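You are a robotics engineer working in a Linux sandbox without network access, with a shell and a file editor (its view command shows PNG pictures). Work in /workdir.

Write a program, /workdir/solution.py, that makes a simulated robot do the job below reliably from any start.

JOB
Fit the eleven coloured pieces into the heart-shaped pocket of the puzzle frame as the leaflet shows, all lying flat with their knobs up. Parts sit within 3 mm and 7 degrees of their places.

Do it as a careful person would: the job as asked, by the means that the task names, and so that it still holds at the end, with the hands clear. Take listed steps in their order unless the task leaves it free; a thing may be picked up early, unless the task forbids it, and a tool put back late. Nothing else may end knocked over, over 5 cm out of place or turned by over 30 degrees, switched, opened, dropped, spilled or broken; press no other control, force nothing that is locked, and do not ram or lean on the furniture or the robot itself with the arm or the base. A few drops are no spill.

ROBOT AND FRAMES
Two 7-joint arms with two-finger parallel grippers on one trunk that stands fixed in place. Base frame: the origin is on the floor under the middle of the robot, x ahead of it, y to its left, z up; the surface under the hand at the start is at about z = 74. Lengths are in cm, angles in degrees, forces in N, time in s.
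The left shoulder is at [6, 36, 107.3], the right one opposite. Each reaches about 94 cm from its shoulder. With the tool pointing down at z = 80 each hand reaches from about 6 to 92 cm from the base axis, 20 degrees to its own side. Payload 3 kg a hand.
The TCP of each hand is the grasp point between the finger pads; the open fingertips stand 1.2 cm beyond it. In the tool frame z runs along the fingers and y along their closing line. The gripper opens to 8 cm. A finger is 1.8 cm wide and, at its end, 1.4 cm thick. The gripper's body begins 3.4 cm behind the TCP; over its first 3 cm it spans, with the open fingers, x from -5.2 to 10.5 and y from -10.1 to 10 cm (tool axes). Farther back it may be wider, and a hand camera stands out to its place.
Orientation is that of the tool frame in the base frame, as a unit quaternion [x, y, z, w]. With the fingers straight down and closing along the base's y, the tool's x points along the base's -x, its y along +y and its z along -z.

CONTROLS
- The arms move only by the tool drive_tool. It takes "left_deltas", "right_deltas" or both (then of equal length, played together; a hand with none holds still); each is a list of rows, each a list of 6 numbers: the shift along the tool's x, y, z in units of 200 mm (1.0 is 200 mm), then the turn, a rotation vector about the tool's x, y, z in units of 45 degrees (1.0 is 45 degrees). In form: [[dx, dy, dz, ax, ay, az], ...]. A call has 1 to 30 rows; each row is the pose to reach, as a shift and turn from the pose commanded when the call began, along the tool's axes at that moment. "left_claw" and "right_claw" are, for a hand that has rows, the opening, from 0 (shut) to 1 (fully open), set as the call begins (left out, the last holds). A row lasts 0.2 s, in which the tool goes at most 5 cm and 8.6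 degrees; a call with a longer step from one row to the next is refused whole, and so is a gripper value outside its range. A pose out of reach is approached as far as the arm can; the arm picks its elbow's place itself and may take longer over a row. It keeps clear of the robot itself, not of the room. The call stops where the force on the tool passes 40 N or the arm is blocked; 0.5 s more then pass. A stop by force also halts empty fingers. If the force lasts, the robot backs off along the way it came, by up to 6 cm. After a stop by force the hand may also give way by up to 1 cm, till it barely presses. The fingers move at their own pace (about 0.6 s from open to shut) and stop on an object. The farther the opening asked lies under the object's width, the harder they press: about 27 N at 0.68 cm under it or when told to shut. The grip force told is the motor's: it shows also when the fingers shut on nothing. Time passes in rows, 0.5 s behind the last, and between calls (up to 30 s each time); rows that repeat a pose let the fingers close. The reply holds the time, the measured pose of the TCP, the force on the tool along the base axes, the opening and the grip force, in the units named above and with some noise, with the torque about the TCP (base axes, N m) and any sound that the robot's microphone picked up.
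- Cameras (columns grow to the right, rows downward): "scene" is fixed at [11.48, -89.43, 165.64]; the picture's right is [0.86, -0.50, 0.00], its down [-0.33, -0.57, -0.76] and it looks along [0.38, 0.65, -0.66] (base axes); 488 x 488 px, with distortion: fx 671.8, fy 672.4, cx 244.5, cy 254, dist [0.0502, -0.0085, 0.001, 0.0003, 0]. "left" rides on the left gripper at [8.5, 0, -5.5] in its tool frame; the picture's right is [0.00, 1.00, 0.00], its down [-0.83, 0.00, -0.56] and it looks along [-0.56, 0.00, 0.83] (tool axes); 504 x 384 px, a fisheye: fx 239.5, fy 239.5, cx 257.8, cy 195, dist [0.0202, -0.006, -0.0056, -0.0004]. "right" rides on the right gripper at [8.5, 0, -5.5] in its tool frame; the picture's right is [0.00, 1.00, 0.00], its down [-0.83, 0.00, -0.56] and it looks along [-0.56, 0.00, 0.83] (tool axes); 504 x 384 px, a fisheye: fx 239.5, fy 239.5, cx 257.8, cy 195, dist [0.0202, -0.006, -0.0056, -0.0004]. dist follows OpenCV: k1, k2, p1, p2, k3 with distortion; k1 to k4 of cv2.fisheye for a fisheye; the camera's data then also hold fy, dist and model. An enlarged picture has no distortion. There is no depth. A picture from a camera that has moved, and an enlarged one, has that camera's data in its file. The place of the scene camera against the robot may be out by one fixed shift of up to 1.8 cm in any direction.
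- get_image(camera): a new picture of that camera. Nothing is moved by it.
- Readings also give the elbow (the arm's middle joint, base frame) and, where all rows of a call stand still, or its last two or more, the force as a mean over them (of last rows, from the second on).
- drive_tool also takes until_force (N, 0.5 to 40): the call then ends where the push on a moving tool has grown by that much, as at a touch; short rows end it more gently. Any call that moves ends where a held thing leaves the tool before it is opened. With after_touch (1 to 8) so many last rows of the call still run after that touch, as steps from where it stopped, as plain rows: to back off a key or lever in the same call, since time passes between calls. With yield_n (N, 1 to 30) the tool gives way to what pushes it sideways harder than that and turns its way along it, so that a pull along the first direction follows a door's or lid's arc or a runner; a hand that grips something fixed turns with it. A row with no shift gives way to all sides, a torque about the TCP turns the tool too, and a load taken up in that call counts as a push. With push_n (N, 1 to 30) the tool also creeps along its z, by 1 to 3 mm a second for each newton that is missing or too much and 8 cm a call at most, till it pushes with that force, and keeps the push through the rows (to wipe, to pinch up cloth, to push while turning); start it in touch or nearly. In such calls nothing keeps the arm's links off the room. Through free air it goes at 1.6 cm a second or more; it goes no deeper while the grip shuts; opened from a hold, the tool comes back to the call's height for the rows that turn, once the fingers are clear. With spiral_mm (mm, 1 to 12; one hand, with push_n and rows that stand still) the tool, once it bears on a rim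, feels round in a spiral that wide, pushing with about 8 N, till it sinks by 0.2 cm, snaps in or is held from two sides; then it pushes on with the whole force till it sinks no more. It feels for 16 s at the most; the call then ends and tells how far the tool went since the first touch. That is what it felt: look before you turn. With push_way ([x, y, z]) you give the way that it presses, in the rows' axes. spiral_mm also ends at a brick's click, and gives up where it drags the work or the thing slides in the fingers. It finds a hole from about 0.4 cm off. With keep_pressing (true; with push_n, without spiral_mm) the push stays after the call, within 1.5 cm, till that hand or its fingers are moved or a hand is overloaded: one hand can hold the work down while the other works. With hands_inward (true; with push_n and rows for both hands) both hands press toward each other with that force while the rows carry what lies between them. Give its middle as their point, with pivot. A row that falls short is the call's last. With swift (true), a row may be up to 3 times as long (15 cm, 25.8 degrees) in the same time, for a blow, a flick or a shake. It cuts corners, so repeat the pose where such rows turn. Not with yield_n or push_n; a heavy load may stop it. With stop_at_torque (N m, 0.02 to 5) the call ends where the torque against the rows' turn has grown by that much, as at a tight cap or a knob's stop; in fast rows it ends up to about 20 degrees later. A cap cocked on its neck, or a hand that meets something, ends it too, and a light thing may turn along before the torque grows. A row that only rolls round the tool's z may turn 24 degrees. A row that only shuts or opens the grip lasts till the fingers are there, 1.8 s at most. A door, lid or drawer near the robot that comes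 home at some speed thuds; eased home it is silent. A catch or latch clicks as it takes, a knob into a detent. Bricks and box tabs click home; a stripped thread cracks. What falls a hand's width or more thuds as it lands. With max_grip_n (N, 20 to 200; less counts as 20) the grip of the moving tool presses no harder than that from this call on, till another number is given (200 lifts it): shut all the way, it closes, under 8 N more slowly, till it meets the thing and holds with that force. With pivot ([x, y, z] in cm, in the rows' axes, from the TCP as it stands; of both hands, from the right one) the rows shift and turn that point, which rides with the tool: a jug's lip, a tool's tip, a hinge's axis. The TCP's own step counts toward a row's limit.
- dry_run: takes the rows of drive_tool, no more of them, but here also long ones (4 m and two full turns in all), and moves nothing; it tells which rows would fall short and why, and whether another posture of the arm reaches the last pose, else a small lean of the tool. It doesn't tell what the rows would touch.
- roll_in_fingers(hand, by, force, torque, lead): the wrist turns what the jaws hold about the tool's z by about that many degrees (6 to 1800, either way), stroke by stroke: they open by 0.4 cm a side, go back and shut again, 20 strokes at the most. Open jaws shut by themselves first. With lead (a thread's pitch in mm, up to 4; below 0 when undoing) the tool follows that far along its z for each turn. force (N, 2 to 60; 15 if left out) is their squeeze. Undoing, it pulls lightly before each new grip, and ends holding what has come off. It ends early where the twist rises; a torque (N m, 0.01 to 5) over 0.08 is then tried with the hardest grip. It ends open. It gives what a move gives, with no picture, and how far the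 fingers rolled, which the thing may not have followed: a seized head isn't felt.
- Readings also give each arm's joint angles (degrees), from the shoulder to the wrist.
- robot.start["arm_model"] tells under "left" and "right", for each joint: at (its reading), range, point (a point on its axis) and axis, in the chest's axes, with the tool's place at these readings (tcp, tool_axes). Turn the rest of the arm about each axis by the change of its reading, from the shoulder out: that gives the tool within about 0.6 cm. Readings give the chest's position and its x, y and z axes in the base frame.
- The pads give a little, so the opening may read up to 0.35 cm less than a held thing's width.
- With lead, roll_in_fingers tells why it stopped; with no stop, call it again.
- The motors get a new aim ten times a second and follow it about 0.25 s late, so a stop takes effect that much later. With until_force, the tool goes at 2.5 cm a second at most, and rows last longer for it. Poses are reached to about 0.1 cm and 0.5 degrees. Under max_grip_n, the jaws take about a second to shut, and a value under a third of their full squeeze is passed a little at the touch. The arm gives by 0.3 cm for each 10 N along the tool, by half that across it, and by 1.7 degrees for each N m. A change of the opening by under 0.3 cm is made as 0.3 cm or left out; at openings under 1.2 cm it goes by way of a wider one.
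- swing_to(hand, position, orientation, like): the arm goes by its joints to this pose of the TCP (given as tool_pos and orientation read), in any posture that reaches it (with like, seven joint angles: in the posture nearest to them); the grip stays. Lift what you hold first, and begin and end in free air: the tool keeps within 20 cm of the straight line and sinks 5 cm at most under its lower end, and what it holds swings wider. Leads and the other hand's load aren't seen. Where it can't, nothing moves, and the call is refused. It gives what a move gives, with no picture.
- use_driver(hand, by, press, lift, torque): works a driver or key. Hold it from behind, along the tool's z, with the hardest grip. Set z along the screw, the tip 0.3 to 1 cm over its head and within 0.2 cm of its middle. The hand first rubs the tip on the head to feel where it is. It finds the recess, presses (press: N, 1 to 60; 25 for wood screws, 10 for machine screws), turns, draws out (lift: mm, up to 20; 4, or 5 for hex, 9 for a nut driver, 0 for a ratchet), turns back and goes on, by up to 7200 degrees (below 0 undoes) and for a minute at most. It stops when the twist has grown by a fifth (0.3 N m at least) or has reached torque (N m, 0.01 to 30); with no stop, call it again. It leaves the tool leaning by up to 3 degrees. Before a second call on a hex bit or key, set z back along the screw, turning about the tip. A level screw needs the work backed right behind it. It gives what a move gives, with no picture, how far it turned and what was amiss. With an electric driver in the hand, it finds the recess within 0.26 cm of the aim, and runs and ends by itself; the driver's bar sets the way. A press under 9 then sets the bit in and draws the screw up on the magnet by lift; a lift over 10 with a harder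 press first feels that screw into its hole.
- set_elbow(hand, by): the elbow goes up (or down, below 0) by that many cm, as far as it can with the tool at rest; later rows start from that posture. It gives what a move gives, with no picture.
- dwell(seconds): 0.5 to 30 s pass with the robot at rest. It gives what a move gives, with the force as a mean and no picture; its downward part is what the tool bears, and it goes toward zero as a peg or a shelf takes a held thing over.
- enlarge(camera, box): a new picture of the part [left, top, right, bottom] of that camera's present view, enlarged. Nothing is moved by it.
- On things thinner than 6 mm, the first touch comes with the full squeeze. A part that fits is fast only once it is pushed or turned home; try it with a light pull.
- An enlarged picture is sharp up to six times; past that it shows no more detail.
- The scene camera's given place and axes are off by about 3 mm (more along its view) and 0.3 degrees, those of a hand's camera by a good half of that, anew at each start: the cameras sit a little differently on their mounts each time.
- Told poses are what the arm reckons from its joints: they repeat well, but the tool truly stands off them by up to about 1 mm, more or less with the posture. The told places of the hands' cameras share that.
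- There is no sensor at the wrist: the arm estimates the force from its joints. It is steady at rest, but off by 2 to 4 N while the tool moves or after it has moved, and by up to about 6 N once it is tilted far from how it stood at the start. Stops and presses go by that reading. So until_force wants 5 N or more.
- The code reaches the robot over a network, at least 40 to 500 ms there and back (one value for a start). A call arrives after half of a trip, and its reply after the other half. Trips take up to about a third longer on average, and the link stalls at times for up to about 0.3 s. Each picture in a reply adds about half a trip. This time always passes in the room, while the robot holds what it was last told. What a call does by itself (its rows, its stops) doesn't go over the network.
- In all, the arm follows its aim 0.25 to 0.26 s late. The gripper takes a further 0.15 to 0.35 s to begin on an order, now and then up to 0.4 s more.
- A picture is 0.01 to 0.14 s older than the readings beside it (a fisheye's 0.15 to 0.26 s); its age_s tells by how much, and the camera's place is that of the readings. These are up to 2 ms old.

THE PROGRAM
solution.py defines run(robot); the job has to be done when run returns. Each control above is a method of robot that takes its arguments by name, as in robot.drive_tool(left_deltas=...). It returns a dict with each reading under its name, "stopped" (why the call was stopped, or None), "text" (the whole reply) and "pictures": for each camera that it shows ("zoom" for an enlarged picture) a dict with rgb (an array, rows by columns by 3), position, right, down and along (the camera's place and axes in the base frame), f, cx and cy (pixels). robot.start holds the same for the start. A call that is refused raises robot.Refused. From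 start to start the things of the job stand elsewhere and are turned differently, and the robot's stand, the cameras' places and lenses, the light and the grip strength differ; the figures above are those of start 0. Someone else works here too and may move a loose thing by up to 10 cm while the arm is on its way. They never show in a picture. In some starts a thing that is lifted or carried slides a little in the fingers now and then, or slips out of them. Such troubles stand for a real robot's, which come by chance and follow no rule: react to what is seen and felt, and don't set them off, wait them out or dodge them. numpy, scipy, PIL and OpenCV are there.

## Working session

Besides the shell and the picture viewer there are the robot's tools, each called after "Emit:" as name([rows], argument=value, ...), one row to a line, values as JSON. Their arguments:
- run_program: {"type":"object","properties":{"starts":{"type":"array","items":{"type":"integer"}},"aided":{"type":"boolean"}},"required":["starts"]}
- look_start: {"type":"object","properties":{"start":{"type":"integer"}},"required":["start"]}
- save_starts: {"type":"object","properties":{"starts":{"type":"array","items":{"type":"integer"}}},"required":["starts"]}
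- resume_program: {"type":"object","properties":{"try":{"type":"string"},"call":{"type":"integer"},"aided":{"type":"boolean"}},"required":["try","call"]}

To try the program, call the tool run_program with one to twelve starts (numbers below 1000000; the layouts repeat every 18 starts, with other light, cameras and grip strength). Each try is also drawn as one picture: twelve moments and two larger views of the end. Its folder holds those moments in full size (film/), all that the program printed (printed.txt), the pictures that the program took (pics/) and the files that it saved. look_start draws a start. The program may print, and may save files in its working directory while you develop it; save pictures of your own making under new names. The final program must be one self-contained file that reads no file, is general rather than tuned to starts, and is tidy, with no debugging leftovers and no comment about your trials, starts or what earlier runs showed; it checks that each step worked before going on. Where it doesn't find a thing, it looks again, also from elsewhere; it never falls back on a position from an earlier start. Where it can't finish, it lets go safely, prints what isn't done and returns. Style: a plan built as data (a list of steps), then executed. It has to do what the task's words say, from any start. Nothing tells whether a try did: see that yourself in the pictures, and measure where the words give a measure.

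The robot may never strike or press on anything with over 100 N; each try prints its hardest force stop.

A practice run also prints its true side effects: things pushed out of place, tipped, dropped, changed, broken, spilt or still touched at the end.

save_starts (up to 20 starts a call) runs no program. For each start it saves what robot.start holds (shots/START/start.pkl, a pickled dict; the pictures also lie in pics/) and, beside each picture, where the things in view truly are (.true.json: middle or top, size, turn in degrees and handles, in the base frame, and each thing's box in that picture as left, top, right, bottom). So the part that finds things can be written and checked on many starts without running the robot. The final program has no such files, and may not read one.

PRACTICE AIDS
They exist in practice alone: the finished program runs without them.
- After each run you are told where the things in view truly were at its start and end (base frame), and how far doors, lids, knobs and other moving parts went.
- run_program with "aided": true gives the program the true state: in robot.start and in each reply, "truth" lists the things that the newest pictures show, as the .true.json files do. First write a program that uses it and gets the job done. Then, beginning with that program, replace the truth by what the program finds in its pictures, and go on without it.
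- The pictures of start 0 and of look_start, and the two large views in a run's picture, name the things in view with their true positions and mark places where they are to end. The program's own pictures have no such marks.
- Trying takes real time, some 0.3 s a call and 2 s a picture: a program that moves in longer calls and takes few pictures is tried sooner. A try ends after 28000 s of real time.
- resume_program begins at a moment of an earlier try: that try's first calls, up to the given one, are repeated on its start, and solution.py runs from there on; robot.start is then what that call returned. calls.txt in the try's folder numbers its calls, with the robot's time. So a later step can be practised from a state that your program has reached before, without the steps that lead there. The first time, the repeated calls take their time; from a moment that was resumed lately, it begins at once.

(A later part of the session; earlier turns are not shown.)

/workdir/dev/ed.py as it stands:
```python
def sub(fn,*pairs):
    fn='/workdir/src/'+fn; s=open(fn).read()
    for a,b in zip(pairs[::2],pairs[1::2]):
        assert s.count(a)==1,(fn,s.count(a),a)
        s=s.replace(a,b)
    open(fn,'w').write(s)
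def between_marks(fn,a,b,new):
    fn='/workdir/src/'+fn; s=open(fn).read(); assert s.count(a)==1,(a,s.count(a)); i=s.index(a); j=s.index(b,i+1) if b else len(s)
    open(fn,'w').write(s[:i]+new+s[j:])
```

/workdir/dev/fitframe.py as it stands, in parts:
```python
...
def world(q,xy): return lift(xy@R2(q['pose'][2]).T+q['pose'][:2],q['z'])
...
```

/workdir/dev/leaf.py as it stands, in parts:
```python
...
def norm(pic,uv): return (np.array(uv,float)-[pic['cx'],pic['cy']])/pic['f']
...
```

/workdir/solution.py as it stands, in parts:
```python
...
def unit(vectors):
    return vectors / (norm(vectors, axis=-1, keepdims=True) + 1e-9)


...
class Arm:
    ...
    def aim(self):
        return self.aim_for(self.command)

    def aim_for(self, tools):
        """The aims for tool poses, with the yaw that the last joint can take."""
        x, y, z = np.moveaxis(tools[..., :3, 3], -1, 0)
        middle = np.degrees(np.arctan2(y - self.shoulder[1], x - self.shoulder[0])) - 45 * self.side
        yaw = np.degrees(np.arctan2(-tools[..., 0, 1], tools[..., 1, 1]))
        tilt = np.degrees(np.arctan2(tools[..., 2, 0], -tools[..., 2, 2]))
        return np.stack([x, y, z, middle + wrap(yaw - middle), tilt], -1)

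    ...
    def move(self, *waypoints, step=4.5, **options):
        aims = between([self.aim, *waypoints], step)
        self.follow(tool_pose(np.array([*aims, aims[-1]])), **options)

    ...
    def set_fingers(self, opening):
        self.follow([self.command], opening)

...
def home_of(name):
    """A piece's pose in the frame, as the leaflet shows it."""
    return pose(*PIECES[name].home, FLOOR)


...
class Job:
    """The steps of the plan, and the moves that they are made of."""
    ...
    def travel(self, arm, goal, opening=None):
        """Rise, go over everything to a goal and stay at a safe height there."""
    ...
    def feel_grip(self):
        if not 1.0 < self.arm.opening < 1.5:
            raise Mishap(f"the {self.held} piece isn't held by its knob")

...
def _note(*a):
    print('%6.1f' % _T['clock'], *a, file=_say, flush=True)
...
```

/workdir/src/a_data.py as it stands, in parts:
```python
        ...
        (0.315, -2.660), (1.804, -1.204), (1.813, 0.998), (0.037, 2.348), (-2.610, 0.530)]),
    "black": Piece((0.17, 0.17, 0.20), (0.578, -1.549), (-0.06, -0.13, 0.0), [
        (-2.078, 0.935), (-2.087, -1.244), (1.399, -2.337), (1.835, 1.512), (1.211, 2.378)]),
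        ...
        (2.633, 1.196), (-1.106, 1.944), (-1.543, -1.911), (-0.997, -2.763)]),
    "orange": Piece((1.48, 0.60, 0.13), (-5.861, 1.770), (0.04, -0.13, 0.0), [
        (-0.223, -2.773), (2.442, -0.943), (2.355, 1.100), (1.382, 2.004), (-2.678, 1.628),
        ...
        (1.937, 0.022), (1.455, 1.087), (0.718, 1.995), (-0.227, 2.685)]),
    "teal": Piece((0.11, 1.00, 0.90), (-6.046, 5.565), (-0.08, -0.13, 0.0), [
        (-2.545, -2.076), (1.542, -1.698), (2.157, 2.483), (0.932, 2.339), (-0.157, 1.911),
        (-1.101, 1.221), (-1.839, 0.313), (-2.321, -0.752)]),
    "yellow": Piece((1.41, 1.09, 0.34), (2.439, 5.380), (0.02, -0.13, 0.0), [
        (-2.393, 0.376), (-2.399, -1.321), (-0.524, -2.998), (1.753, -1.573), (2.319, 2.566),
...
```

```bash
cd /workdir/dev; python3 - <<'E'
exec(open('ed.py').read())
sub('a_data.py','(-0.06, -0.13, 0.0)','(-0.05, -0.10, 0.0)','(-0.08, -0.13, 0.0)','(-0.06, -0.06, 0.0)','(2.439, 5.380), (0.02, -0.13, 0.0)','(2.439, 5.380), (0.03, -0.09, 0.0)','(0.04, -0.13, 0.0)','(0.02, -0.11, 0.0)')
E
cat > drop_hook.py <<'E'

# ======================= recovery practice (development only) =======================
_ins = Job.insert; _dropped = set()
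def _drop_insert(s):
    if s.held in _dropped: return _ins(s)
    _dropped.add(s.held); rng = np.random.default_rng(int(abs(s.arm.command[:3, 3].sum()) * 1000))
    arm = s.arm; goal = arm.aim_for(s.world.frame @ home_of(s.held) @ inv(s.grip)); goal[2] = s.world.cruise
    way = unit(arm.aim[:2] - goal[:2]); start = goal.copy(); start[:2] += way * rng.choice([0.5, 3, 6, 9, 12, 15]); start[3] += np.clip(arm.aim[3] - goal[3], -60, 60) * rng.random() * norm(start - goal) / 15
    s.travel(arm, start); _note('DROP', s.held, norm(start[:2] - goal[:2]))
    arm.move(goal, opening=2.0); arm.set_fingers(0); s.feel_grip()
Job.insert = _drop_insert
E
cat > build.sh <<'E'
#!/bin/bash
# build.sh [final|drop]
cd /workdir/src
if [ "$1" = final ]; then cat [a-y]_*.py > ../solution.py; else cat [a-z]_*.py > ../solution.py; fi
if [ -n "$1" ] && [ "$1" != final ]; then cat ../dev/$1_hook.py >> ../solution.py; fi
python3 -m py_compile ../solution.py && rm -rf ../__pycache__
E
./build.sh final; cp ../solution.py good_013.py; ./build.sh drop; cd ..; rm -rf runs/011* runs/00*/pics runs/012*/pics runs/013*/pics; du -sh runs
```

```text
712M	runs
```

Emit:
run_program(starts=[1,6,16,23,24,25], aided=true)

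```text
start 1: the program ran to its end; ended at 894 s after 425 calls; force stops 0; side effects: none; picture: runs/014_start1/film.png
truly, at the start (base frame, cm): puzzle frame middle [66.7, -0.3, 74.9], turned -91.0 degrees; puzzle piece middle [62.8, 30.3, 75.5], turned 155.0 degrees; puzzle piece middle [76.0, -22.7, 75.5], turned -117.0 degrees; puzzle piece middle [51.0, 1.3, 75.5], turned 152.0 degrees; puzzle piece middle [69.7, -36.5, 75.5], turned 14.0 degrees; puzzle piece middle [57.9, -39.7, 75.5], turned 96.0 degrees; puzzle piece middle [62.5, -23.7, 75.5], turned -47.0 degrees; puzzle piece middle [66.5, 20.1, 75.5], turned -158.0 degrees; puzzle piece middle [48.4, -23.5, 75.5], turned 133.0 degrees; puzzle piece middle [75.2, 34.3, 75.5], turned 90.0 degrees; puzzle piece middle [39.4, 27.9, 75.5], turned 14.0 degrees; puzzle piece middle [75.5, 19.3, 75.5], turned -40.0 degrees; leaflet middle [93.5, 0.7, 87.3], turned -89.0 degrees
truly, at the end (base frame, cm): puzzle frame middle [66.7, -0.3, 74.9], turned -91.0 degrees; puzzle piece middle [62.8, 30.3, 75.5], turned 155.0 degrees; puzzle piece middle [76.0, -22.7, 75.5], turned -117.0 degrees; puzzle piece middle [51.0, 1.3, 75.5], turned 152.0 degrees; puzzle piece middle [69.7, -36.5, 75.5], turned 14.0 degrees; puzzle piece middle [57.9, -39.7, 75.5], turned 96.0 degrees; puzzle piece middle [62.5, -23.7, 75.5], turned -47.0 degrees; puzzle piece middle [66.5, 20.1, 75.5], turned -158.0 degrees; puzzle piece middle [65.0, 3.5, 76.6], turned -90.0 degrees; puzzle piece middle [64.0, -7.4, 76.4], turned -27.0 degrees; puzzle piece middle [65.1, -0.7, 76.6], turned -90.0 degrees; puzzle piece middle [61.4, 0.0, 76.6], turned -91.0 degrees
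fit brown: the brown piece isn't held by its knob
fit blue: the blue piece isn't held by its knob
fit blue: the blue piece isn't where it was
fit blue: the blue piece isn't where it was
fit blue: the blue piece isn't where it was
fit black: the black piece isn't held by its knob
fit black: no hand reaches the black piece
fit black: the black piece isn't where it was
fit pink: the pink piece isn't held by its knob
fit pink: the pink piece isn't where it was
fit pink: the pink piece isn't where it was
fit pink: the pink piece isn't where it was
fit pink: the pink piece isn't where it was
fit pink: the pink piece isn't where it was
fit pink: the right hand stopped short (stopped in row 6 (right hand): the force on the tool changed by as much as was asked; the commanded pose now lies on the row's line, as far along as the tool got)
fit pink: the pink piece isn't where it was
Not done: fit pink; fit orange; fit white; fit green; fit purple; fit teal; fit yellow; fit red; check; withdraw
real 1125 s, cpu 193 s {'clock': 894.1, 'n': 425, 'elbowleft': 37.1, 'lowleft': 119.2, 'elbowright': 37.7, 'lowright': 122.5, 'share': 0.5}

start 6: the program ran to its end; ended at 1406 s after 687 calls; force stops 0; side effects: none; picture: runs/014_start6/film.png
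truly, at the start (base frame, cm): puzzle frame middle [75.6, -10.1, 74.9], turned -90.0 degrees; puzzle piece middle [90.3, 12.0, 75.5], turned -40.0 degrees; puzzle piece middle [75.3, -40.9, 75.5], turned -103.0 degrees; puzzle piece middle [76.7, 18.3, 75.5], turned 78.0 degrees; puzzle piece middle [76.0, -30.0, 75.5], turned -158.0 degrees; puzzle piece middle [84.9, -37.0, 75.5], turned -139.0 degrees; puzzle piece middle [64.5, -28.3, 75.5], turned -80.0 degrees; puzzle piece middle [63.0, 9.6, 75.5], turned 163.0 degrees; puzzle piece middle [66.1, -41.1, 75.5], turned -20.0 degrees; puzzle piece middle [63.6, 24.3, 75.5], turned -59.0 degrees; puzzle piece middle [85.6, 21.4, 75.5], turned -128.0 degrees; puzzle piece middle [75.1, 31.1, 75.5], turned 89.0 degrees
truly, at the end (base frame, cm): puzzle frame middle [75.6, -10.1, 74.9], turned -90.0 degrees; puzzle piece middle [50.1, -2.3, 75.5], turned 20.0 degrees; puzzle piece middle [80.9, -12.6, 76.6], turned -90.0 degrees; puzzle piece middle [81.4, -3.8, 76.6], turned -89.0 degrees; puzzle piece middle [80.4, -16.6, 76.6], turned -90.0 degrees; puzzle piece middle [77.0, -4.1, 76.6], turned -89.0 degrees; puzzle piece middle [77.1, -15.0, 76.6], turned -90.0 degrees; puzzle piece middle [77.3, -9.3, 76.6], turned -90.0 degrees; puzzle piece middle [73.9, -6.3, 76.6], turned -90.0 degrees; puzzle piece middle [73.2, -14.2, 76.6], turned -89.0 degrees; puzzle piece middle [74.0, -10.5, 76.6], turned -90.0 degrees; puzzle piece middle [70.3, -9.9, 76.6], turned -90.0 degrees
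fit brown: the brown piece isn't held by its knob
fit blue: the blue piece isn't held by its knob
fit black: the black piece isn't held by its knob
fit pink: the pink piece isn't held by its knob
fit orange: the orange piece isn't held by its knob
fit white: the white piece isn't held by its knob
fit white: no hand reaches the white piece
fit green: the green piece isn't held by its knob
fit purple: the purple piece isn't held by its knob
fit teal: the teal piece isn't held by its knob
fit yellow: the yellow piece isn't held by its knob
fit red: the left hand stopped short (None)
fit red: the left hand stopped short (None)
fit red: the left hand stopped short (None)
fit red: the left hand stopped short (None)
fit red: the left hand stopped short (None)
fit red: the left hand stopped short (None)
fit red: the left hand stopped short (None)
fit red: the left hand stopped short (None)
withdraw: the left hand stopped short (None)
withdraw: the left hand stopped short (None)
withdraw: the left hand stopped short (None)
withdraw: the left hand stopped short (None)
withdraw: the left hand stopped short (None)
withdraw: the left hand stopped short (None)
withdraw: the left hand stopped short (None)
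withdraw: the left hand stopped short (None)
Not done: fit red; check; withdraw
real 1723 s, cpu 196 s {'clock': 1405.6, 'n': 687, 'elbowleft': 38.2, 'lowleft': 104.7, 'elbowright': 42.4, 'lowright': 110.6, 'share': 1.0}

start 16: the program ran to its end; ended at 549 s after 288 calls; force stops 0; side effects: none; picture: runs/014_start16/film.png
truly, at the start (base frame, cm): puzzle frame middle [63.9, -10.9, 74.9], turned -92.0 degrees; puzzle piece middle [92.4, 18.7, 75.5], turned 121.0 degrees; puzzle piece middle [80.0, -38.6, 75.5], turned -178.0 degrees; puzzle piece middle [56.1, 5.4, 75.5], turned 41.0 degrees; puzzle piece middle [70.0, -31.1, 75.5], turned -178.0 degrees; puzzle piece middle [78.1, -30.1, 75.5], turned -109.0 degrees; puzzle piece middle [59.7, -34.7, 75.5], turned -77.0 degrees; puzzle piece middle [47.6, -2.8, 75.5], turned 114.0 degrees; puzzle piece middle [41.5, -34.7, 75.5], turned 141.0 degrees; puzzle piece middle [57.0, 20.0, 75.5], turned -169.0 degrees; puzzle piece middle [77.9, 13.2, 75.5], turned -179.0 degrees; puzzle piece middle [64.8, 9.6, 75.5], turned -80.0 degrees; leaflet middle [94.7, -11.2, 87.3], turned -86.0 degrees
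truly, at the end (base frame, cm): puzzle frame middle [63.9, -10.9, 74.9], turned -92.0 degrees; puzzle piece middle [92.4, 18.7, 75.5], turned 121.0 degrees; puzzle piece middle [80.0, -38.6, 75.5], turned -178.0 degrees; puzzle piece middle [56.1, 5.4, 75.5], turned 41.0 degrees; puzzle piece middle [70.0, -31.1, 75.5], turned -178.0 degrees; puzzle piece middle [78.1, -30.1, 75.5], turned -109.0 degrees; puzzle piece middle [59.7, -34.7, 75.5], turned -77.0 degrees; puzzle piece middle [47.6, -2.8, 75.5], turned 114.0 degrees; puzzle piece middle [62.2, -7.0, 76.6], turned -92.0 degrees; puzzle piece middle [57.0, 20.0, 75.5], turned -169.0 degrees; puzzle piece middle [64.3, -13.6, 76.9], turned 57.0 degrees; puzzle piece middle [58.6, -10.4, 76.6], turned -92.0 degrees
fit brown: the brown piece isn't held by its knob
fit blue: the blue piece isn't held by its knob
fit black: the black piece isn't held by its knob
fit black: the black piece isn't where it was
fit black: the black piece isn't where it was
fit black: the black piece isn't where it was
fit black: the black piece isn't where it was
fit black: the black piece isn't where it was
fit black: the black piece isn't where it was
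fit black: the black piece isn't where it was
Not done: fit black; fit pink; fit orange; fit white; fit green; fit purple; fit teal; fit yellow; fit red; check; withdraw
real 730 s, cpu 130 s {'clock': 549.2, 'n': 288, 'elbowleft': 37.3, 'lowleft': 115.0, 'elbowright': 36.9, 'lowright': 125.8, 'share': 0.0}

start 23: the program ran to its end; ended at 1306 s after 666 calls; force stops 0; side effects: none; picture: runs/014_start23/film.png
truly, at the start (base frame, cm): puzzle frame middle [69.4, -8.6, 74.9], turned -91.0 degrees; puzzle piece middle [86.0, 17.5, 75.5], turned 61.0 degrees; puzzle piece middle [74.8, -50.7, 75.5], turned -123.0 degrees; puzzle piece middle [66.8, 31.5, 75.5], turned 83.0 degrees; puzzle piece middle [75.9, -38.5, 75.5], turned 120.0 degrees; puzzle piece middle [84.6, -31.0, 75.5], turned 11.0 degrees; puzzle piece middle [56.6, -31.0, 75.5], turned 40.0 degrees; puzzle piece middle [72.6, 12.3, 75.5], turned -134.0 degrees; puzzle piece middle [61.0, -41.3, 75.5], turned -61.0 degrees; puzzle piece middle [84.8, 4.1, 75.5], turned 176.0 degrees; puzzle piece middle [70.2, 23.2, 75.5], turned 88.0 degrees; puzzle piece middle [50.9, 7.5, 75.5], turned -113.0 degrees
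truly, at the end (base frame, cm): puzzle frame middle [69.4, -8.6, 74.9], turned -91.0 degrees; puzzle piece middle [86.0, 17.5, 75.5], turned 61.0 degrees; puzzle piece middle [75.9, -9.8, 77.3], turned -57.0 degrees; puzzle piece middle [75.4, -2.6, 76.6], turned -92.0 degrees; puzzle piece middle [73.9, -15.2, 76.6], turned -93.0 degrees; puzzle piece middle [71.0, -2.6, 76.6], turned -91.0 degrees; puzzle piece middle [70.7, -13.6, 76.6], turned -91.0 degrees; puzzle piece middle [71.1, -7.8, 76.6], turned -92.0 degrees; puzzle piece middle [67.7, -4.7, 76.6], turned -91.0 degrees; puzzle piece middle [66.8, -12.6, 76.6], turned -91.0 degrees; puzzle piece middle [67.8, -8.9, 76.6], turned -91.0 degrees; puzzle piece middle [64.1, -8.3, 76.6], turned -91.0 degrees
fit brown: the brown piece isn't held by its knob
fit brown: the brown piece isn't where it was
fit blue: the blue piece isn't held by its knob
fit black: the black piece isn't where it was
fit black: the black piece isn't held by its knob
fit pink: the right hand finds no free way
fit orange: the orange piece isn't held by its knob
fit white: the white piece isn't held by its knob
fit green: the green piece isn't held by its knob
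fit purple: the purple piece isn't held by its knob
fit teal: the teal piece isn't held by its knob
fit yellow: the yellow piece isn't held by its knob
fit yellow: the yellow piece isn't where it was
fit yellow: the yellow piece isn't where it was
fit yellow: the yellow piece isn't where it was
fit yellow: the yellow piece isn't where it was
fit yellow: the yellow piece isn't where it was
fit yellow: the yellow piece isn't where it was
fit yellow: the yellow piece isn't where it was
Not done: fit yellow; fit red; check; withdraw
real 1529 s, cpu 190 s {'clock': 1305.5, 'n': 666, 'elbowleft': 37.9, 'lowleft': 108.1, 'elbowright': 40.8, 'lowright': 100.3, 'share': 0.0}

start 24: the program ran to its end; ended at 518 s after 235 calls; force stops 0; side effects: none; picture: runs/014_start24/film.png
truly, at the start (base frame, cm): puzzle frame middle [75.6, -10.1, 74.9], turned -90.0 degrees; puzzle piece middle [90.3, 11.9, 75.5], turned -40.0 degrees; puzzle piece middle [75.3, -40.9, 75.5], turned -103.0 degrees; puzzle piece middle [76.7, 18.3, 75.5], turned 78.0 degrees; puzzle piece middle [76.0, -30.0, 75.5], turned -158.0 degrees; puzzle piece middle [84.9, -37.0, 75.5], turned -139.0 degrees; puzzle piece middle [64.5, -28.3, 75.5], turned -80.0 degrees; puzzle piece middle [63.0, 9.5, 75.5], turned 163.0 degrees; puzzle piece middle [66.1, -41.1, 75.5], turned -20.0 degrees; puzzle piece middle [63.6, 24.3, 75.5], turned -59.0 degrees; puzzle piece middle [85.6, 21.3, 75.5], turned -128.0 degrees; puzzle piece middle [75.1, 31.1, 75.5], turned 89.0 degrees
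truly, at the end (base frame, cm): puzzle frame middle [75.6, -10.1, 74.9], turned -90.0 degrees; puzzle piece middle [90.3, 11.9, 75.5], turned -40.0 degrees; puzzle piece middle [75.3, -40.9, 75.5], turned -103.0 degrees; puzzle piece middle [76.7, 18.3, 75.5], turned 78.0 degrees; puzzle piece middle [76.0, -30.0, 75.5], turned -158.0 degrees; puzzle piece middle [84.9, -37.0, 75.5], turned -139.0 degrees; puzzle piece middle [64.5, -28.3, 75.5], turned -80.0 degrees; puzzle piece middle [63.0, 9.5, 75.5], turned 163.0 degrees; puzzle piece middle [75.8, -14.8, 76.8], turned 124.0 degrees; puzzle piece middle [63.6, 24.3, 75.5], turned -59.0 degrees; puzzle piece middle [85.6, 21.3, 75.5], turned -128.0 degrees; puzzle piece middle [70.4, -9.9, 76.6], turned -90.0 degrees
fit brown: the brown piece isn't held by its knob
fit blue: the blue piece isn't held by its knob
fit blue: the right hand stopped short (stopped in row 7 (right hand): the force on the tool changed by as much as was asked; the commanded pose now lies on the row's line, as far along as the tool got)
fit blue: the blue piece isn't where it was
fit blue: the blue piece isn't where it was
fit blue: the blue piece isn't where it was
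fit blue: the blue piece isn't where it was
fit blue: the blue piece isn't where it was
fit blue: the blue piece isn't where it was
Not done: fit blue; fit black; fit pink; fit orange; fit white; fit green; fit purple; fit teal; fit yellow; fit red; check; withdraw
real 676 s, cpu 138 s {'clock': 517.7, 'n': 235, 'elbowleft': 37.0, 'lowleft': 114.9, 'elbowright': 39.2, 'lowright': 119.8, 'share': 0.0}

start 25: the program ran to its end; ended at 623 s after 312 calls; force stops 0; side effects: none; picture: runs/014_start25/film.png
truly, at the start (base frame, cm): puzzle frame middle [71.4, 4.2, 74.9], turned -97.0 degrees; puzzle piece middle [74.8, 25.8, 75.5], turned 169.0 degrees; puzzle piece middle [70.9, -22.8, 75.5], turned 168.0 degrees; puzzle piece middle [43.4, 20.5, 75.5], turned 102.0 degrees; puzzle piece middle [75.6, -34.9, 75.5], turned 47.0 degrees; puzzle piece middle [53.8, -28.2, 75.5], turned 16.0 degrees; puzzle piece middle [59.8, -18.0, 75.5], turned -36.0 degrees; puzzle piece middle [94.3, 27.9, 75.5], turned -11.0 degrees; puzzle piece middle [51.5, 0.7, 75.5], turned 154.0 degrees; puzzle piece middle [81.8, 43.8, 75.5], turned 93.0 degrees; puzzle piece middle [55.9, 41.5, 75.5], turned -119.0 degrees; puzzle piece middle [59.7, 29.1, 75.5], turned -75.0 degrees; leaflet middle [96.4, -1.6, 87.3], turned -87.0 degrees
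truly, at the end (base frame, cm): puzzle frame middle [71.4, 4.2, 74.9], turned -97.0 degrees; puzzle piece middle [74.8, 25.8, 75.5], turned 169.0 degrees; puzzle piece middle [70.9, -22.8, 75.5], turned 168.0 degrees; puzzle piece middle [43.4, 20.5, 75.5], turned 102.0 degrees; puzzle piece middle [75.6, -34.9, 75.5], turned 47.0 degrees; puzzle piece middle [53.8, -28.2, 75.5], turned 16.0 degrees; puzzle piece middle [59.8, -18.0, 75.5], turned -36.0 degrees; puzzle piece middle [94.3, 27.9, 75.5], turned -11.0 degrees; puzzle piece middle [70.1, 8.2, 76.6], turned -97.0 degrees; puzzle piece middle [81.8, 43.8, 75.5], turned 93.0 degrees; puzzle piece middle [66.0, 25.4, 75.8], turned 25.0 degrees; puzzle piece middle [66.2, 5.1, 76.6], turned -97.0 degrees
fit brown: the brown piece isn't held by its knob
fit brown: the brown piece isn't where it was
fit blue: the blue piece isn't held by its knob
fit black: the black piece isn't held by its knob
fit black: the black piece isn't where it was
fit black: the black piece isn't where it was
fit black: the black piece isn't where it was
fit black: the black piece isn't where it was
fit black: the black piece isn't where it was
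fit black: the black piece isn't where it was
fit black: the black piece isn't where it was
Not done: fit black; fit pink; fit orange; fit white; fit green; fit purple; fit teal; fit yellow; fit red; check; withdraw
real 812 s, cpu 166 s {'clock': 623.2, 'n': 312, 'elbowleft': 38.9, 'lowleft': 120.9, 'elbowright': 37.1, 'lowright': 125.2, 'share': 0.1}
```

```bash
cd /workdir; ls; ls src dev runs; wc -l src/*.py; cat dev/build.sh; cat dev/drop_hook.py
```

```text
dev
pics
runs
shots
solution.py
src
start0
dev:
base.py
build.sh
col.py
drop_hook.py
e1.py
ed.py
ex2.py
ex3.py
ex4.py
ex5.py
ex6.py
ex7.py
fitframe.py
fitpieces.py
frameq.pkl
good_013.py
handprof.py
layouts.py
leaf.npy
leaf.png
leaf.py
lib.py
lp.py
m0.png
m1.png
meas.py
mont.py
o1.txt
o2.txt
p1.py
p2.py
pieces.pkl
q.py
q1.py
replay.py
s1.npy
s1.py
s2.py
st.py
t.png
t2.png
tile.py
v1.py
v2.py
v3.py
v4.py

runs:
002_start1
003_start16
004_start1
005_start1
006_start1
007_start1
008_start1
009_start23
009_start24
009_start25
009_start27
009_start28
009_start29
009_start31
009_start34
010_start6
012_start1
012_start16
012_start6
012_start7
013_start36
013_start38
013_start39
013_start40
013_start41
013_start43
013_start44
013_start45
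013_start46
013_start47
013_start48
013_start49
014_start1
014_start16
014_start23
014_start24
014_start25
014_start6

src:
a_data.py
b_geom.py
c_vision.py
d_survey.py
e_arm.py
f_world.py
g_job.py
z_dev.py
  103 src/a_data.py
  132 src/b_geom.py
  202 src/c_vision.py
   85 src/d_survey.py
  165 src/e_arm.py
  210 src/f_world.py
  549 src/g_job.py
   69 src/z_dev.py
 1515 total
#!/bin/bash
# build.sh [final|drop]
cd /workdir/src
if [ "$1" = final ]; then cat [a-y]_*.py > ../solution.py; else cat [a-z]_*.py > ../solution.py; fi
if [ -n "$1" ] && [ "$1" != final ]; then cat ../dev/$1_hook.py >> ../solution.py; fi
python3 -m py_compile ../solution.py && rm -rf ../__pycache__

# ======================= recovery practice (development only) =======================
_ins = Job.insert; _dropped = set()
def _drop_insert(s):
    if s.held in _dropped: return _ins(s)
    _dropped.add(s.held); rng = np.random.default_rng(int(abs(s.arm.command[:3, 3].sum()) * 1000))
    arm = s.arm; goal = arm.aim_for(s.world.frame @ home_of(s.held) @ inv(s.grip)); goal[2] = s.world.cruise
    way = unit(arm.aim[:2] - goal[:2]); start = goal.copy(); start[:2] += way * rng.choice([0.5, 3, 6, 9, 12, 15]); start[3] += np.clip(arm.aim[3] - goal[3], -60, 60) * rng.random() * norm(start - goal) / 15
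    s.travel(arm, start); _note('DROP', s.held, norm(start[:2] - goal[:2]))
    arm.move(goal, opening=2.0); arm.set_fingers(0); s.feel_grip()
Job.insert = _drop_insert
```

```bash
cd /workdir; cat src/a_data.py src/b_geom.py src/c_vision.py
```

```text
"""Fit the eleven knobbed pieces into the heart-shaped pocket of the puzzle frame.

Lengths are in cm and angles in degrees. A pose is a 4 x 4 matrix. An aim is a place for a
tool, (x, y, z, yaw, tilt): its fingers close along a level line, at yaw 0 its camera is on
the robot's side, and a tilt points the fingers toward the camera's side. A solid is a convex
body, given by its planes. The frame has its origin under its middle and y toward the lobes
of the heart; a piece has its origin under its knob and, in its place, the frame's axes.
"""
from collections import namedtuple
from itertools import product

import cv2
import numpy as np
from numpy.linalg import inv, norm
from scipy.ndimage import gaussian_filter1d, map_coordinates
from scipy.spatial.transform import Rotation

PLAN = [
    ("survey",),
    ("calibrate", "left"),
    ("calibrate", "right"),
    # Step 2 of the leaflet
    ("fit", "brown"),
    ("fit", "blue"),
    ("fit", "black"),
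    ("fit", "pink"),
    # Step 3 of the leaflet
    ("fit", "orange"),
    ("fit", "white"),
    ("fit", "green"),
    # Step 4 of the leaflet
    ("fit", "purple"),
    ("fit", "teal"),
    ("fit", "yellow"),
    ("fit", "red"),
    ("check",),
    ("withdraw",),
]

# ------------------------------------------------------------------------------- The puzzle

# colour: red, green and blue as multiples of the table's. home: the knob's place in the frame.
# snug: the shift and turn from there that leave most room for the pieces that follow.
Piece = namedtuple("Piece", "colour home snug outline")
PIECES = {
    "brown": Piece((0.62, 0.36, 0.17), (-0.217, -4.954), (0.0, -0.09, 0.0), [
        (2.764, 0.092), (2.204, 0.965), (-1.327, 2.072), (-2.812, 0.620), (0.217, -2.685)]),
    "blue": Piece((0.23, 0.44, 1.14), (-3.409, -1.604), (0.0, -0.09, 0.0), [
        (0.315, -2.660), (1.804, -1.204), (1.813, 0.998), (0.037, 2.348), (-2.610, 0.530)]),
    "black": Piece((0.17, 0.17, 0.20), (0.578, -1.549), (-0.05, -0.10, 0.0), [
        (-2.078, 0.935), (-2.087, -1.244), (1.399, -2.337), (1.835, 1.512), (1.211, 2.378)]),
    "pink": Piece((1.34, 0.72, 0.79), (3.610, -2.026), (-0.04, -0.11, -0.4), [
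        (2.633, 1.196), (-1.106, 1.944), (-1.543, -1.911), (-0.997, -2.763)]),
    "orange": Piece((1.48, 0.60, 0.13), (-5.861, 1.770), (0.02, -0.11, 0.0), [
        (-0.223, -2.773), (2.442, -0.943), (2.355, 1.100), (1.382, 2.004), (-2.678, 1.628),
        (-2.597, 0.725), (-2.200, -0.375), (-1.534, -1.342)]),
    "white": Piece((1.58, 1.57, 1.50), (-0.854, 1.768), (-0.02, -0.07, 0.0), [
        (-2.556, 1.089), (-2.469, -0.941), (-0.687, -2.296), (2.613, -0.847), (2.715, 0.534),
        (0.835, 2.215)]),
    "green": Piece((0.38, 0.93, 0.27), (4.753, 1.347), (-0.05, -0.13, 0.8), [
        (3.369, 0.216), (-0.516, 2.376), (-2.797, 0.947), (-2.900, -0.444), (-2.264, -1.328),
        (1.565, -2.094), (2.641, -0.919), (3.308, 0.048)]),
    "purple": Piece((0.65, 0.29, 0.88), (6.429, 4.791), (0.07, -0.07, -1.1), [
        (-1.568, 3.212), (-2.142, -0.987), (1.725, -3.137), (2.029, -2.296), (2.133, -1.132),
        (1.937, 0.022), (1.455, 1.087), (0.718, 1.995), (-0.227, 2.685)]),
    "teal": Piece((0.11, 1.00, 0.90), (-6.046, 5.565), (-0.06, -0.06, 0.0), [
        (-2.545, -2.076), (1.542, -1.698), (2.157, 2.483), (0.932, 2.339), (-0.157, 1.911),
        (-1.101, 1.221), (-1.839, 0.313), (-2.321, -0.752)]),
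    "yellow": Piece((1.41, 1.09, 0.34), (2.439, 5.380), (0.03, -0.09, 0.0), [
        (-2.393, 0.376), (-2.399, -1.321), (-0.524, -2.998), (1.753, -1.573), (2.319, 2.566),
        (1.514, 2.661), (0.355, 2.498), (-0.723, 2.045), (-1.651, 1.334)]),
    "red": Piece((1.16, 0.20, 0.18), (-2.362, 5.390), (0.0, 0.0, 0.0), [
        (-1.435, 2.628), (-2.049, -1.549), (-1.085, -2.445), (2.306, -1.319), (2.313, 0.370),
        (1.574, 1.323), (0.646, 2.035), (-0.433, 2.487)]),
}
THICKNESS, KNOB_TOP, KNOB_RADIUS = 1.2, 3.0, 0.65
BEVEL = 0.04  # A piece's edges show this far from its faces.

BORDER = np.array([(-10.6, -9.9), (10.6, -9.9), (10.6, 9.9), (-10.6, 9.9)])
LOBE = [(7.459, 0.376), (8.135, 1.357), (8.539, 2.477), (8.645, 3.663), (8.446, 4.837),
        (7.955, 5.922), (7.204, 6.846), (6.243, 7.549), (5.135, 7.985), (3.952, 8.124),
        (2.773, 7.957), (1.674, 7.497), (0.730, 6.772)]
CUSP = (0.0, 5.831)
HEART = np.array([(0.0, -7.761), *LOBE, CUSP, *[(-x, y) for x, y in LOBE[::-1]]])
NOTCH = np.array([CUSP, LOBE[-1], (-LOBE[-1][0], LOBE[-1][1])])  # The rim's point between the lobes.
RIM, FLOOR = 1.87, 1.1  # Heights of the frame's top and of the pocket's floor.

# The leaflet is a tent; its origin is the middle of its front foot, x runs to its back.
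LEAFLET_WIDTH, LEAFLET_SECTION = 42.0, [(0.0, 0.0), (19.3, 0.0), (15.3, 26.5)]
TABLE = 74.0

# -------------------------------------------------------------------------------- The robot

SHOULDER = np.array([6.0, 36.0, 107.3])  # The left one.
UPPER_ARM, FOREARM, WRIST_OFFSET, TOOL_LENGTH = 32.66, 39.28, 8.8, 20.7
CAMERA = np.array([[0, -0.826, -0.5636, 8.5], [1, 0, 0, 0], [0, -0.5636, 0.826, -5.5],
                   [0, 0, 0, 1]])
# Boxes (x from, to, y from, to, z from, to) in the tool frame; a finger's y is from its pad.
FINGER = [(-0.9, 0.9, 0.0, 1.45, -0.6, 1.2), (-1.0, 1.0, 0.0, 2.0, -1.5, -0.6),
          (-1.1, 1.1, 0.5, 2.8, -2.3, -1.5), (-1.3, 1.3, 1.0, 3.9, -3.4, -2.3)]
HAND = [(-2.2, 2.2, -10.1, 10.1, -6.0, -3.4), (-2.8, 2.8, -10.1, 10.1, -11.0, -6.0),
        (-5.2, -3.0, -1.7, 1.7, -8.2, -4.4), (2.8, 10.9, -1.7, 1.7, -9.0, -4.8),
        (-4.4, 4.4, -8.7, 4.4, -15.0, -11.0), (-5.0, 5.0, -5.0, 5.0, -29.0, -15.0)]


# --------------------------------------------------------------------------------- Geometry

def pose(*numbers):
    """The pose for x, y, z, yaw, pitch and roll (0 where left out); arrays give many poses."""
    values = np.stack(np.broadcast_arrays(*numbers, *[0.0] * (6 - len(numbers))), -1)
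    turns = Rotation.from_euler("ZYX", values[..., 3:].reshape(-1, 3), degrees=True)
    poses = np.zeros(values.shape[:-1] + (4, 4))
    poses[..., :3, :3] = turns.as_matrix().reshape(values.shape[:-1] + (3, 3))
    poses[..., :3, 3] = values[..., :3]
    poses[..., 3, 3] = 1
    return poses


def place_of(body):
    """The x, y, z and yaw of a pose."""
    return np.r_[body[:3, 3], np.degrees(np.arctan2(body[1, 0], body[0, 0]))]


def lean_of(body):
    """The angle between a pose's z and the vertical."""
    return np.degrees(np.arccos(np.clip(body[2, 2], -1, 1)))


def carry(body, points):
    """Points of a body, in the frame that its pose (or each of many) is given in."""
    return points @ body[..., :3, :3].swapaxes(-1, -2) + body[..., None, :3, 3]


def wrap(angle):
    return (angle + 180) % 360 - 180


def unit(vectors):
    return vectors / (norm(vectors, axis=-1, keepdims=True) + 1e-9)


def at_height(xy, z):
    return np.column_stack([xy, np.broadcast_to(z, len(xy))])


def circle(radius, count):
    angles = np.linspace(0, 2 * np.pi, count, endpoint=False)
    return radius * np.column_stack([np.cos(angles), np.sin(angles)])


def grid(*axes):
    """All combinations of the values on the axes, one in each row."""
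    return np.stack(np.meshgrid(*axes, indexing="ij"), -1).reshape(-1, len(axes)).astype(float)


def outward(outline):
    """The outward normals of the sides of counter-clockwise outlines."""
    along = unit(np.roll(outline, -1, axis=-2) - outline)
    return along[..., ::-1] * (1, -1)


def depth_in(outline, xy):
    """How far points lie inside an outline; below 0 outside."""
    sides = np.roll(outline, -1, axis=0) - outline
    rays = xy[..., None, :] - outline
    share = np.clip((rays * sides).sum(-1) / (sides ** 2).sum(-1), 0, 1)
    distance = norm(rays - share[..., None] * sides, axis=-1).min(-1)
    bearings = np.degrees(np.arctan2(rays[..., 1], rays[..., 0]))
    winding = wrap(np.roll(bearings, -1, axis=-1) - bearings).sum(-1)
    return np.where(np.abs(winding) > 180, distance, -distance)


def gap_between(first, second):
    """The gap between convex outlines; below 0 where they overlap."""
    def beyond(own, other):
        normals = outward(own)
        nearest = (normals @ other.swapaxes(-1, -2)).min(-1)
        return (nearest - (normals * own).sum(-1)).max(-1)
    return np.maximum(beyond(first, second), beyond(second, first))


def prism(outline, bottom, top):
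    outline = np.array(outline, float)
    normals = outward(outline)
    walls = np.column_stack([at_height(normals, 0), -(normals * outline).sum(1)])
    return np.vstack([walls, (0, 0, -1, bottom), (0, 0, 1, -top)])


def block(box):
    x0, x1, y0, y1, z0, z1 = box
    return prism([(x0, y0), (x1, y0), (x1, y1), (x0, y1)], z0, z1)


def skin(box, spacing):
    """Points all over the faces of a box."""
    low, high = np.reshape(box, (3, 2)).T
    points = grid(*[np.linspace(a, b, int((b - a) / spacing) + 2) for a, b in zip(low, high)])
    return points[((points == low) | (points == high)).any(1)]


def distance_to(solid, points):
    """A lower bound of the distance from points to a solid; below 0 inside it."""
    return (points @ solid[:, :3].T + solid[:, 3]).max(-1)


def hidden(eye, points, solids, margin=0.0):
    """Which points the solids, grown by a margin, hide from the eye."""
    result = np.zeros(len(points), bool)
    for solid in solids:
        start = solid[:, :3] @ eye + solid[:, 3] - margin
        end = points @ solid[:, :3].T + solid[:, 3] - margin
        crossing = start / np.where(start == end, 1e-9, start - end)
        enters = np.where(end <= start, crossing, 0).max(1).clip(0)
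        leaves = np.where(end > start, crossing, 1).min(1).clip(None, 1)
        result |= enters < leaves
    return result


def finger_boxes(opening):
    half = opening / 2
    return [(x0, x1, *sorted((side * (half + y0), side * (half + y1))), z0, z1)
            for x0, x1, y0, y1, z0, z1 in FINGER for side in (-1, 1)]


def body_solid(name, body):
    return prism(PIECES[name].outline, BEVEL, THICKNESS - BEVEL) @ inv(body)


def knob_solid(body):
    return prism(circle(KNOB_RADIUS, 12), THICKNESS, KNOB_TOP) @ inv(body)


def leaflet_solid(body):
    tent = prism(LEAFLET_SECTION, -LEAFLET_WIDTH / 2, LEAFLET_WIDTH / 2)
    return tent @ inv(body @ pose(0, 0, 0, 0, 0, 90))


# ------------------------------------------------------------------------ Edges in pictures

GLANCING = 0.16


class Edges:
    """Points on a body's edges with their directions (the body on the left) and weights."""

    def __init__(self, points, directions, weights):
        used = weights > 0
        self.points, self.directions, self.weights = points[used], directions[used], weights[used]

    def only(self, kept):
        return Edges(self.points, self.directions, self.weights * kept)

    def __add__(self, other):
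        return Edges(np.vstack([self.points, other.points]),
                     np.vstack([self.directions, other.directions]),
                     np.r_[self.weights, other.weights])


def along_sides(outline, spacing, eye):
    """Points on an outline, their directions, and the cosine at which their walls face the eye."""
    outline = np.array(outline)
    points, directions = [], []
    for start, end in zip(outline, np.roll(outline, -1, axis=0)):
        count = int(norm(end - start) / spacing)
        points.append(np.linspace(start, end, count + 2)[1:-1])
        directions.append(np.tile(unit(end - start), (count, 1)))
    points, directions = np.vstack(points), np.vstack(directions)
    facing = (unit(eye - at_height(points, 1))[:, :2] * directions[:, ::-1] * (1, -1)).sum(1)
    return points, at_height(directions, 0), facing


def piece_edges(name, eye):
    """The edges of a piece that show from an eye given in its own frame.

    Silhouettes count most: a crease shows as a glint and a foot lies in its own shadow.
    A wall that is seen at a glancing angle mirrors what is round it, so its top is the edge.
    """
    outline = np.array(PIECES[name].outline)
    xy, directions, facing = along_sides(outline, 0.15, eye)
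    top = at_height(xy, THICKNESS - BEVEL)
    crease = top + BEVEL * (np.cross((0, 0, 1), directions) + (0, 0, 1))
    edges = Edges(top, directions, np.select([facing < 0, facing < GLANCING], [1.0, 0.4]))
    edges += Edges(crease, directions, 0.25 * (facing > GLANCING))
    edges += Edges(at_height(xy, BEVEL), directions, 0.6 * (facing > GLANCING))
    shows = (unit(eye - at_height(outline, 1))[:, :2] * outward(outline)).sum(1) > GLANCING
    for corner, rising in zip(outline, 1.0 * np.roll(shows, 1) - shows):
        edges += Edges(at_height([corner] * 4, np.linspace(0.3, 0.9, 4)),
                       np.tile((0, 0, rising), (4, 1)), np.full(4, 0.4 * abs(rising)))
    edges = edges.only(~hidden(eye, edges.points, [knob_solid(np.eye(4))], 0.1))
    ring = circle(1.0, 28)
    facing = ring @ eye[:2] / abs(eye[2] - KNOB_TOP)
    chamfer = 0.1 * (facing > -1)
    points = at_height(ring * (KNOB_RADIUS - 0.1 + chamfer)[:, None], KNOB_TOP - chamfer)
    return edges + Edges(points, at_height(ring[:, ::-1] * (-1, 1), 0),
                         np.where(facing < 0, 0.6, 0.3))


def frame_edges(eye):
    """The edges of the frame's top, for an eye given in its own frame."""
    parts = [along_sides(outline, 0.3, eye) for outline in (BORDER, HEART[::-1])]
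    xy, directions, facing = (np.concatenate(part) for part in zip(*parts))
    return Edges(at_height(xy, RIM), directions, np.where(facing < 0, 1.0, 0.15))


class View:
    """A picture from a hand's camera, with the poses of camera and tool as it was taken."""

    def __init__(self, picture, mount_error, opening):
        self.lens = picture
        self.rgb = picture["rgb"].astype(np.float32)
        axes = np.column_stack([picture["right"], picture["down"], picture["along"]])
        told = pose(*picture["position"])
        told[:3, :3] = Rotation.from_matrix(axes).as_matrix()
        self.tool = told @ inv(CAMERA)
        self.camera = told @ mount_error
        self.eye = self.camera[:3, 3]
        self.hand = [block(box) @ inv(self.tool) for box in finger_boxes(opening) + HAND[:1]]

    def pixels(self, points, body=np.eye(4)):
        return project(self.lens, carry(inv(self.camera) @ body, points))

    def on_level(self, pixel, z):
        """The point at a given height that a pixel of an enlarged picture shows."""
        centred = (pixel - (self.lens["cx"], self.lens["cy"])) / self.lens["f"]
        ray = self.camera[:3, :3] @ np.r_[centred, 1]
        return self.eye + ray * (z - self.eye[2]) / ray[2]

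    def eye_from(self, body):
        return (inv(body) @ self.camera)[:3, 3]

    def shows(self, points):
        """Which points lie in the picture and not behind the hand."""
        pixels = self.pixels(points)
        within = ((pixels > 8) & (pixels < np.array(self.rgb.shape[1::-1]) - 9)).all(1)
        ahead = unit(points - self.eye) @ self.camera[:3, 2] > 0.5
        return within & ahead & ~hidden(self.eye, points, self.hand, 0.1)

    def trace(self, edges, body):
        """The pixels of a body's edges and the outward normals there."""
        pixels = self.pixels(edges.points, body)
        along = unit(self.pixels(edges.points + 0.01 * edges.directions, body) - pixels)
        return pixels, along[:, ::-1] * (-1, 1)

    def colours(self, pixels):
        return np.stack([map_coordinates(self.rgb[..., k], [pixels[..., 1], pixels[..., 0]],
                                         order=1, mode="nearest") for k in range(3)], -1)

    def match(self, edges, body, reach):
        """Where, within reach of each expected edge point, the body's colour ends.

        Gives these pixels, the normals and the weights, which are 0 where no edge shows.
        """
        pixels, normals = self.trace(edges, body)
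        steps = np.arange(-reach - 4, reach + 3, 0.5)
        lines = pixels[:, None] + steps[:, None] * normals[:, None]
        aside = normals[:, None, ::-1] * (1, -1)
        profiles = np.mean([self.colours(lines + k * aside) for k in (-1.5, 0, 1.5)], axis=0)
        slopes = 2 * norm(gaussian_filter1d(profiles, 1.5, axis=1, order=1), axis=2)
        shades = np.log(profiles + 15)
        change = np.roll(shades, 5, axis=1) - shades[:, :1]
        unusual = (shades[:, 0] - np.median(shades[:, 0], axis=0)).var(1)[:, None] / 0.3
        likeness = np.exp(-change.var(2) / 0.06 - change.mean(2) ** 2 / 0.7 - unusual)
        peaks = (slopes >= np.roll(slopes, 1, 1)) & (slopes > np.roll(slopes, -1, 1))
        scores = (np.sqrt(slopes) * likeness * (peaks & (slopes > 2) & (np.abs(steps) <= reach))
                  * np.exp(-0.5 * (steps / reach) ** 2))
        best = scores.argmax(1).clip(1, len(steps) - 2)
        before, top, after = (slopes[np.arange(len(best)), best + k] for k in (-1, 0, 1))
        shifts = steps[best] + 0.25 * (after - before) / np.maximum(2 * top - before - after, 1e-3)
        return pixels + shifts[:, None] * normals, normals, edges.weights * (scores.max(1) > 0.5)

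    def rank(self, guesses, slack):
        """Guesses (pose, edges), each shifted to where it fits best; the likeliest come first.

        The slack is the greatest shift, as a share of the picture's width.
        """
        small = cv2.resize(np.log(self.rgb + 15), (168, 168), interpolation=cv2.INTER_AREA)
        scale = self.rgb.shape[1] / 168
        dx, dy = cv2.Sobel(small, -1, 1, 0), cv2.Sobel(small, -1, 0, 1)
        field = np.dstack([(dx * dx - dy * dy).sum(2), (2 * dx * dy).sum(2)])
        field /= (dx * dx + dy * dy).sum(2)[..., None] + 0.5
        border = int(168 * slack)
        field = np.pad(cv2.GaussianBlur(field, (0, 0), 0.8), [(border, border)] * 2 + [(0, 0)])
        ranked = []
        for body, edges in guesses:
            pixels, normals = self.trace(edges, body)
            (column, row), (nx, ny) = (pixels / scale).astype(int).clip(0, 167).T, normals.T
            template = np.zeros((168, 168, 2), np.float32)
            np.add.at(template, (row, column), np.column_stack([nx * nx - ny * ny, 2 * nx * ny]))
            _, score, _, corner = cv2.minMaxLoc(cv2.matchTemplate(field, template, cv2.TM_CCORR))
            middle = carry(body, np.array([(0, 0, THICKNESS)]))
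            pixel = self.pixels(middle)[0] + (np.array(corner) - border) * scale
            shift = self.on_level(pixel, middle[0, 2]) - middle[0]
            ranked.append((score / (len(pixels) + 20), pose(*shift) @ body))
        return [body for _, body in sorted(ranked, key=lambda item: -item[0])]


def project(lens, points):
    """The pixels of points given in a camera's frame."""
    flat = points[:, :2] / np.maximum(points[:, 2:], 1e-3)
    if lens.get("model") == "fisheye":
        angle = np.arctan(norm(flat, axis=1, keepdims=True))
        flat = unit(flat) * angle * np.polyval([*lens["dist"][::-1], 1], angle ** 2)
    return flat * (lens["f"], lens.get("fy", lens["f"])) + (lens["cx"], lens["cy"])


def fit_edges(views, edges, placing, spread, reaches):
    """Fit numbers, expected to be 0 within their spread, to the edges that the views show.

    placing(numbers) gives the body's pose for each view. Returns the numbers and the share
    of the edges that they explain.
    """
    spread = np.array(spread, float)
    numbers = np.zeros(len(spread))
    total = sum(part.weights.sum() for part in edges)
    if total < 8:
        return numbers, 0.0
    for reach in reaches:
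        matches = [view.match(part, body, reach)
                   for view, part, body in zip(views, edges, placing(numbers * spread))]
        pixels, normals, weights = (np.concatenate(part) for part in zip(*matches))

        def misses(trial):
            expected = [view.pixels(part.points, body)
                        for view, part, body in zip(views, edges, placing(trial * spread))]
            return ((np.concatenate(expected) - pixels) * normals).sum(1)

        before = misses(numbers)
        slopes = np.column_stack([(misses(numbers + nudge) - before) * 100
                                  for nudge in np.eye(len(spread)) / 100])
        step = np.zeros(len(spread))
        for _ in range(8):
            trust = weights / (1 + ((before + slopes @ step) / (0.3 * reach)) ** 2) ** 2
            belief = 1 / (1 + ((numbers + step) / 3) ** 2)
            step = -np.linalg.solve(slopes.T * trust @ slopes + np.diag(belief),
                                    slopes.T @ (trust * before) + belief * numbers)
        numbers += step
    return numbers * spread, weights[np.abs(misses(numbers)) < 1.3].sum() / total
```

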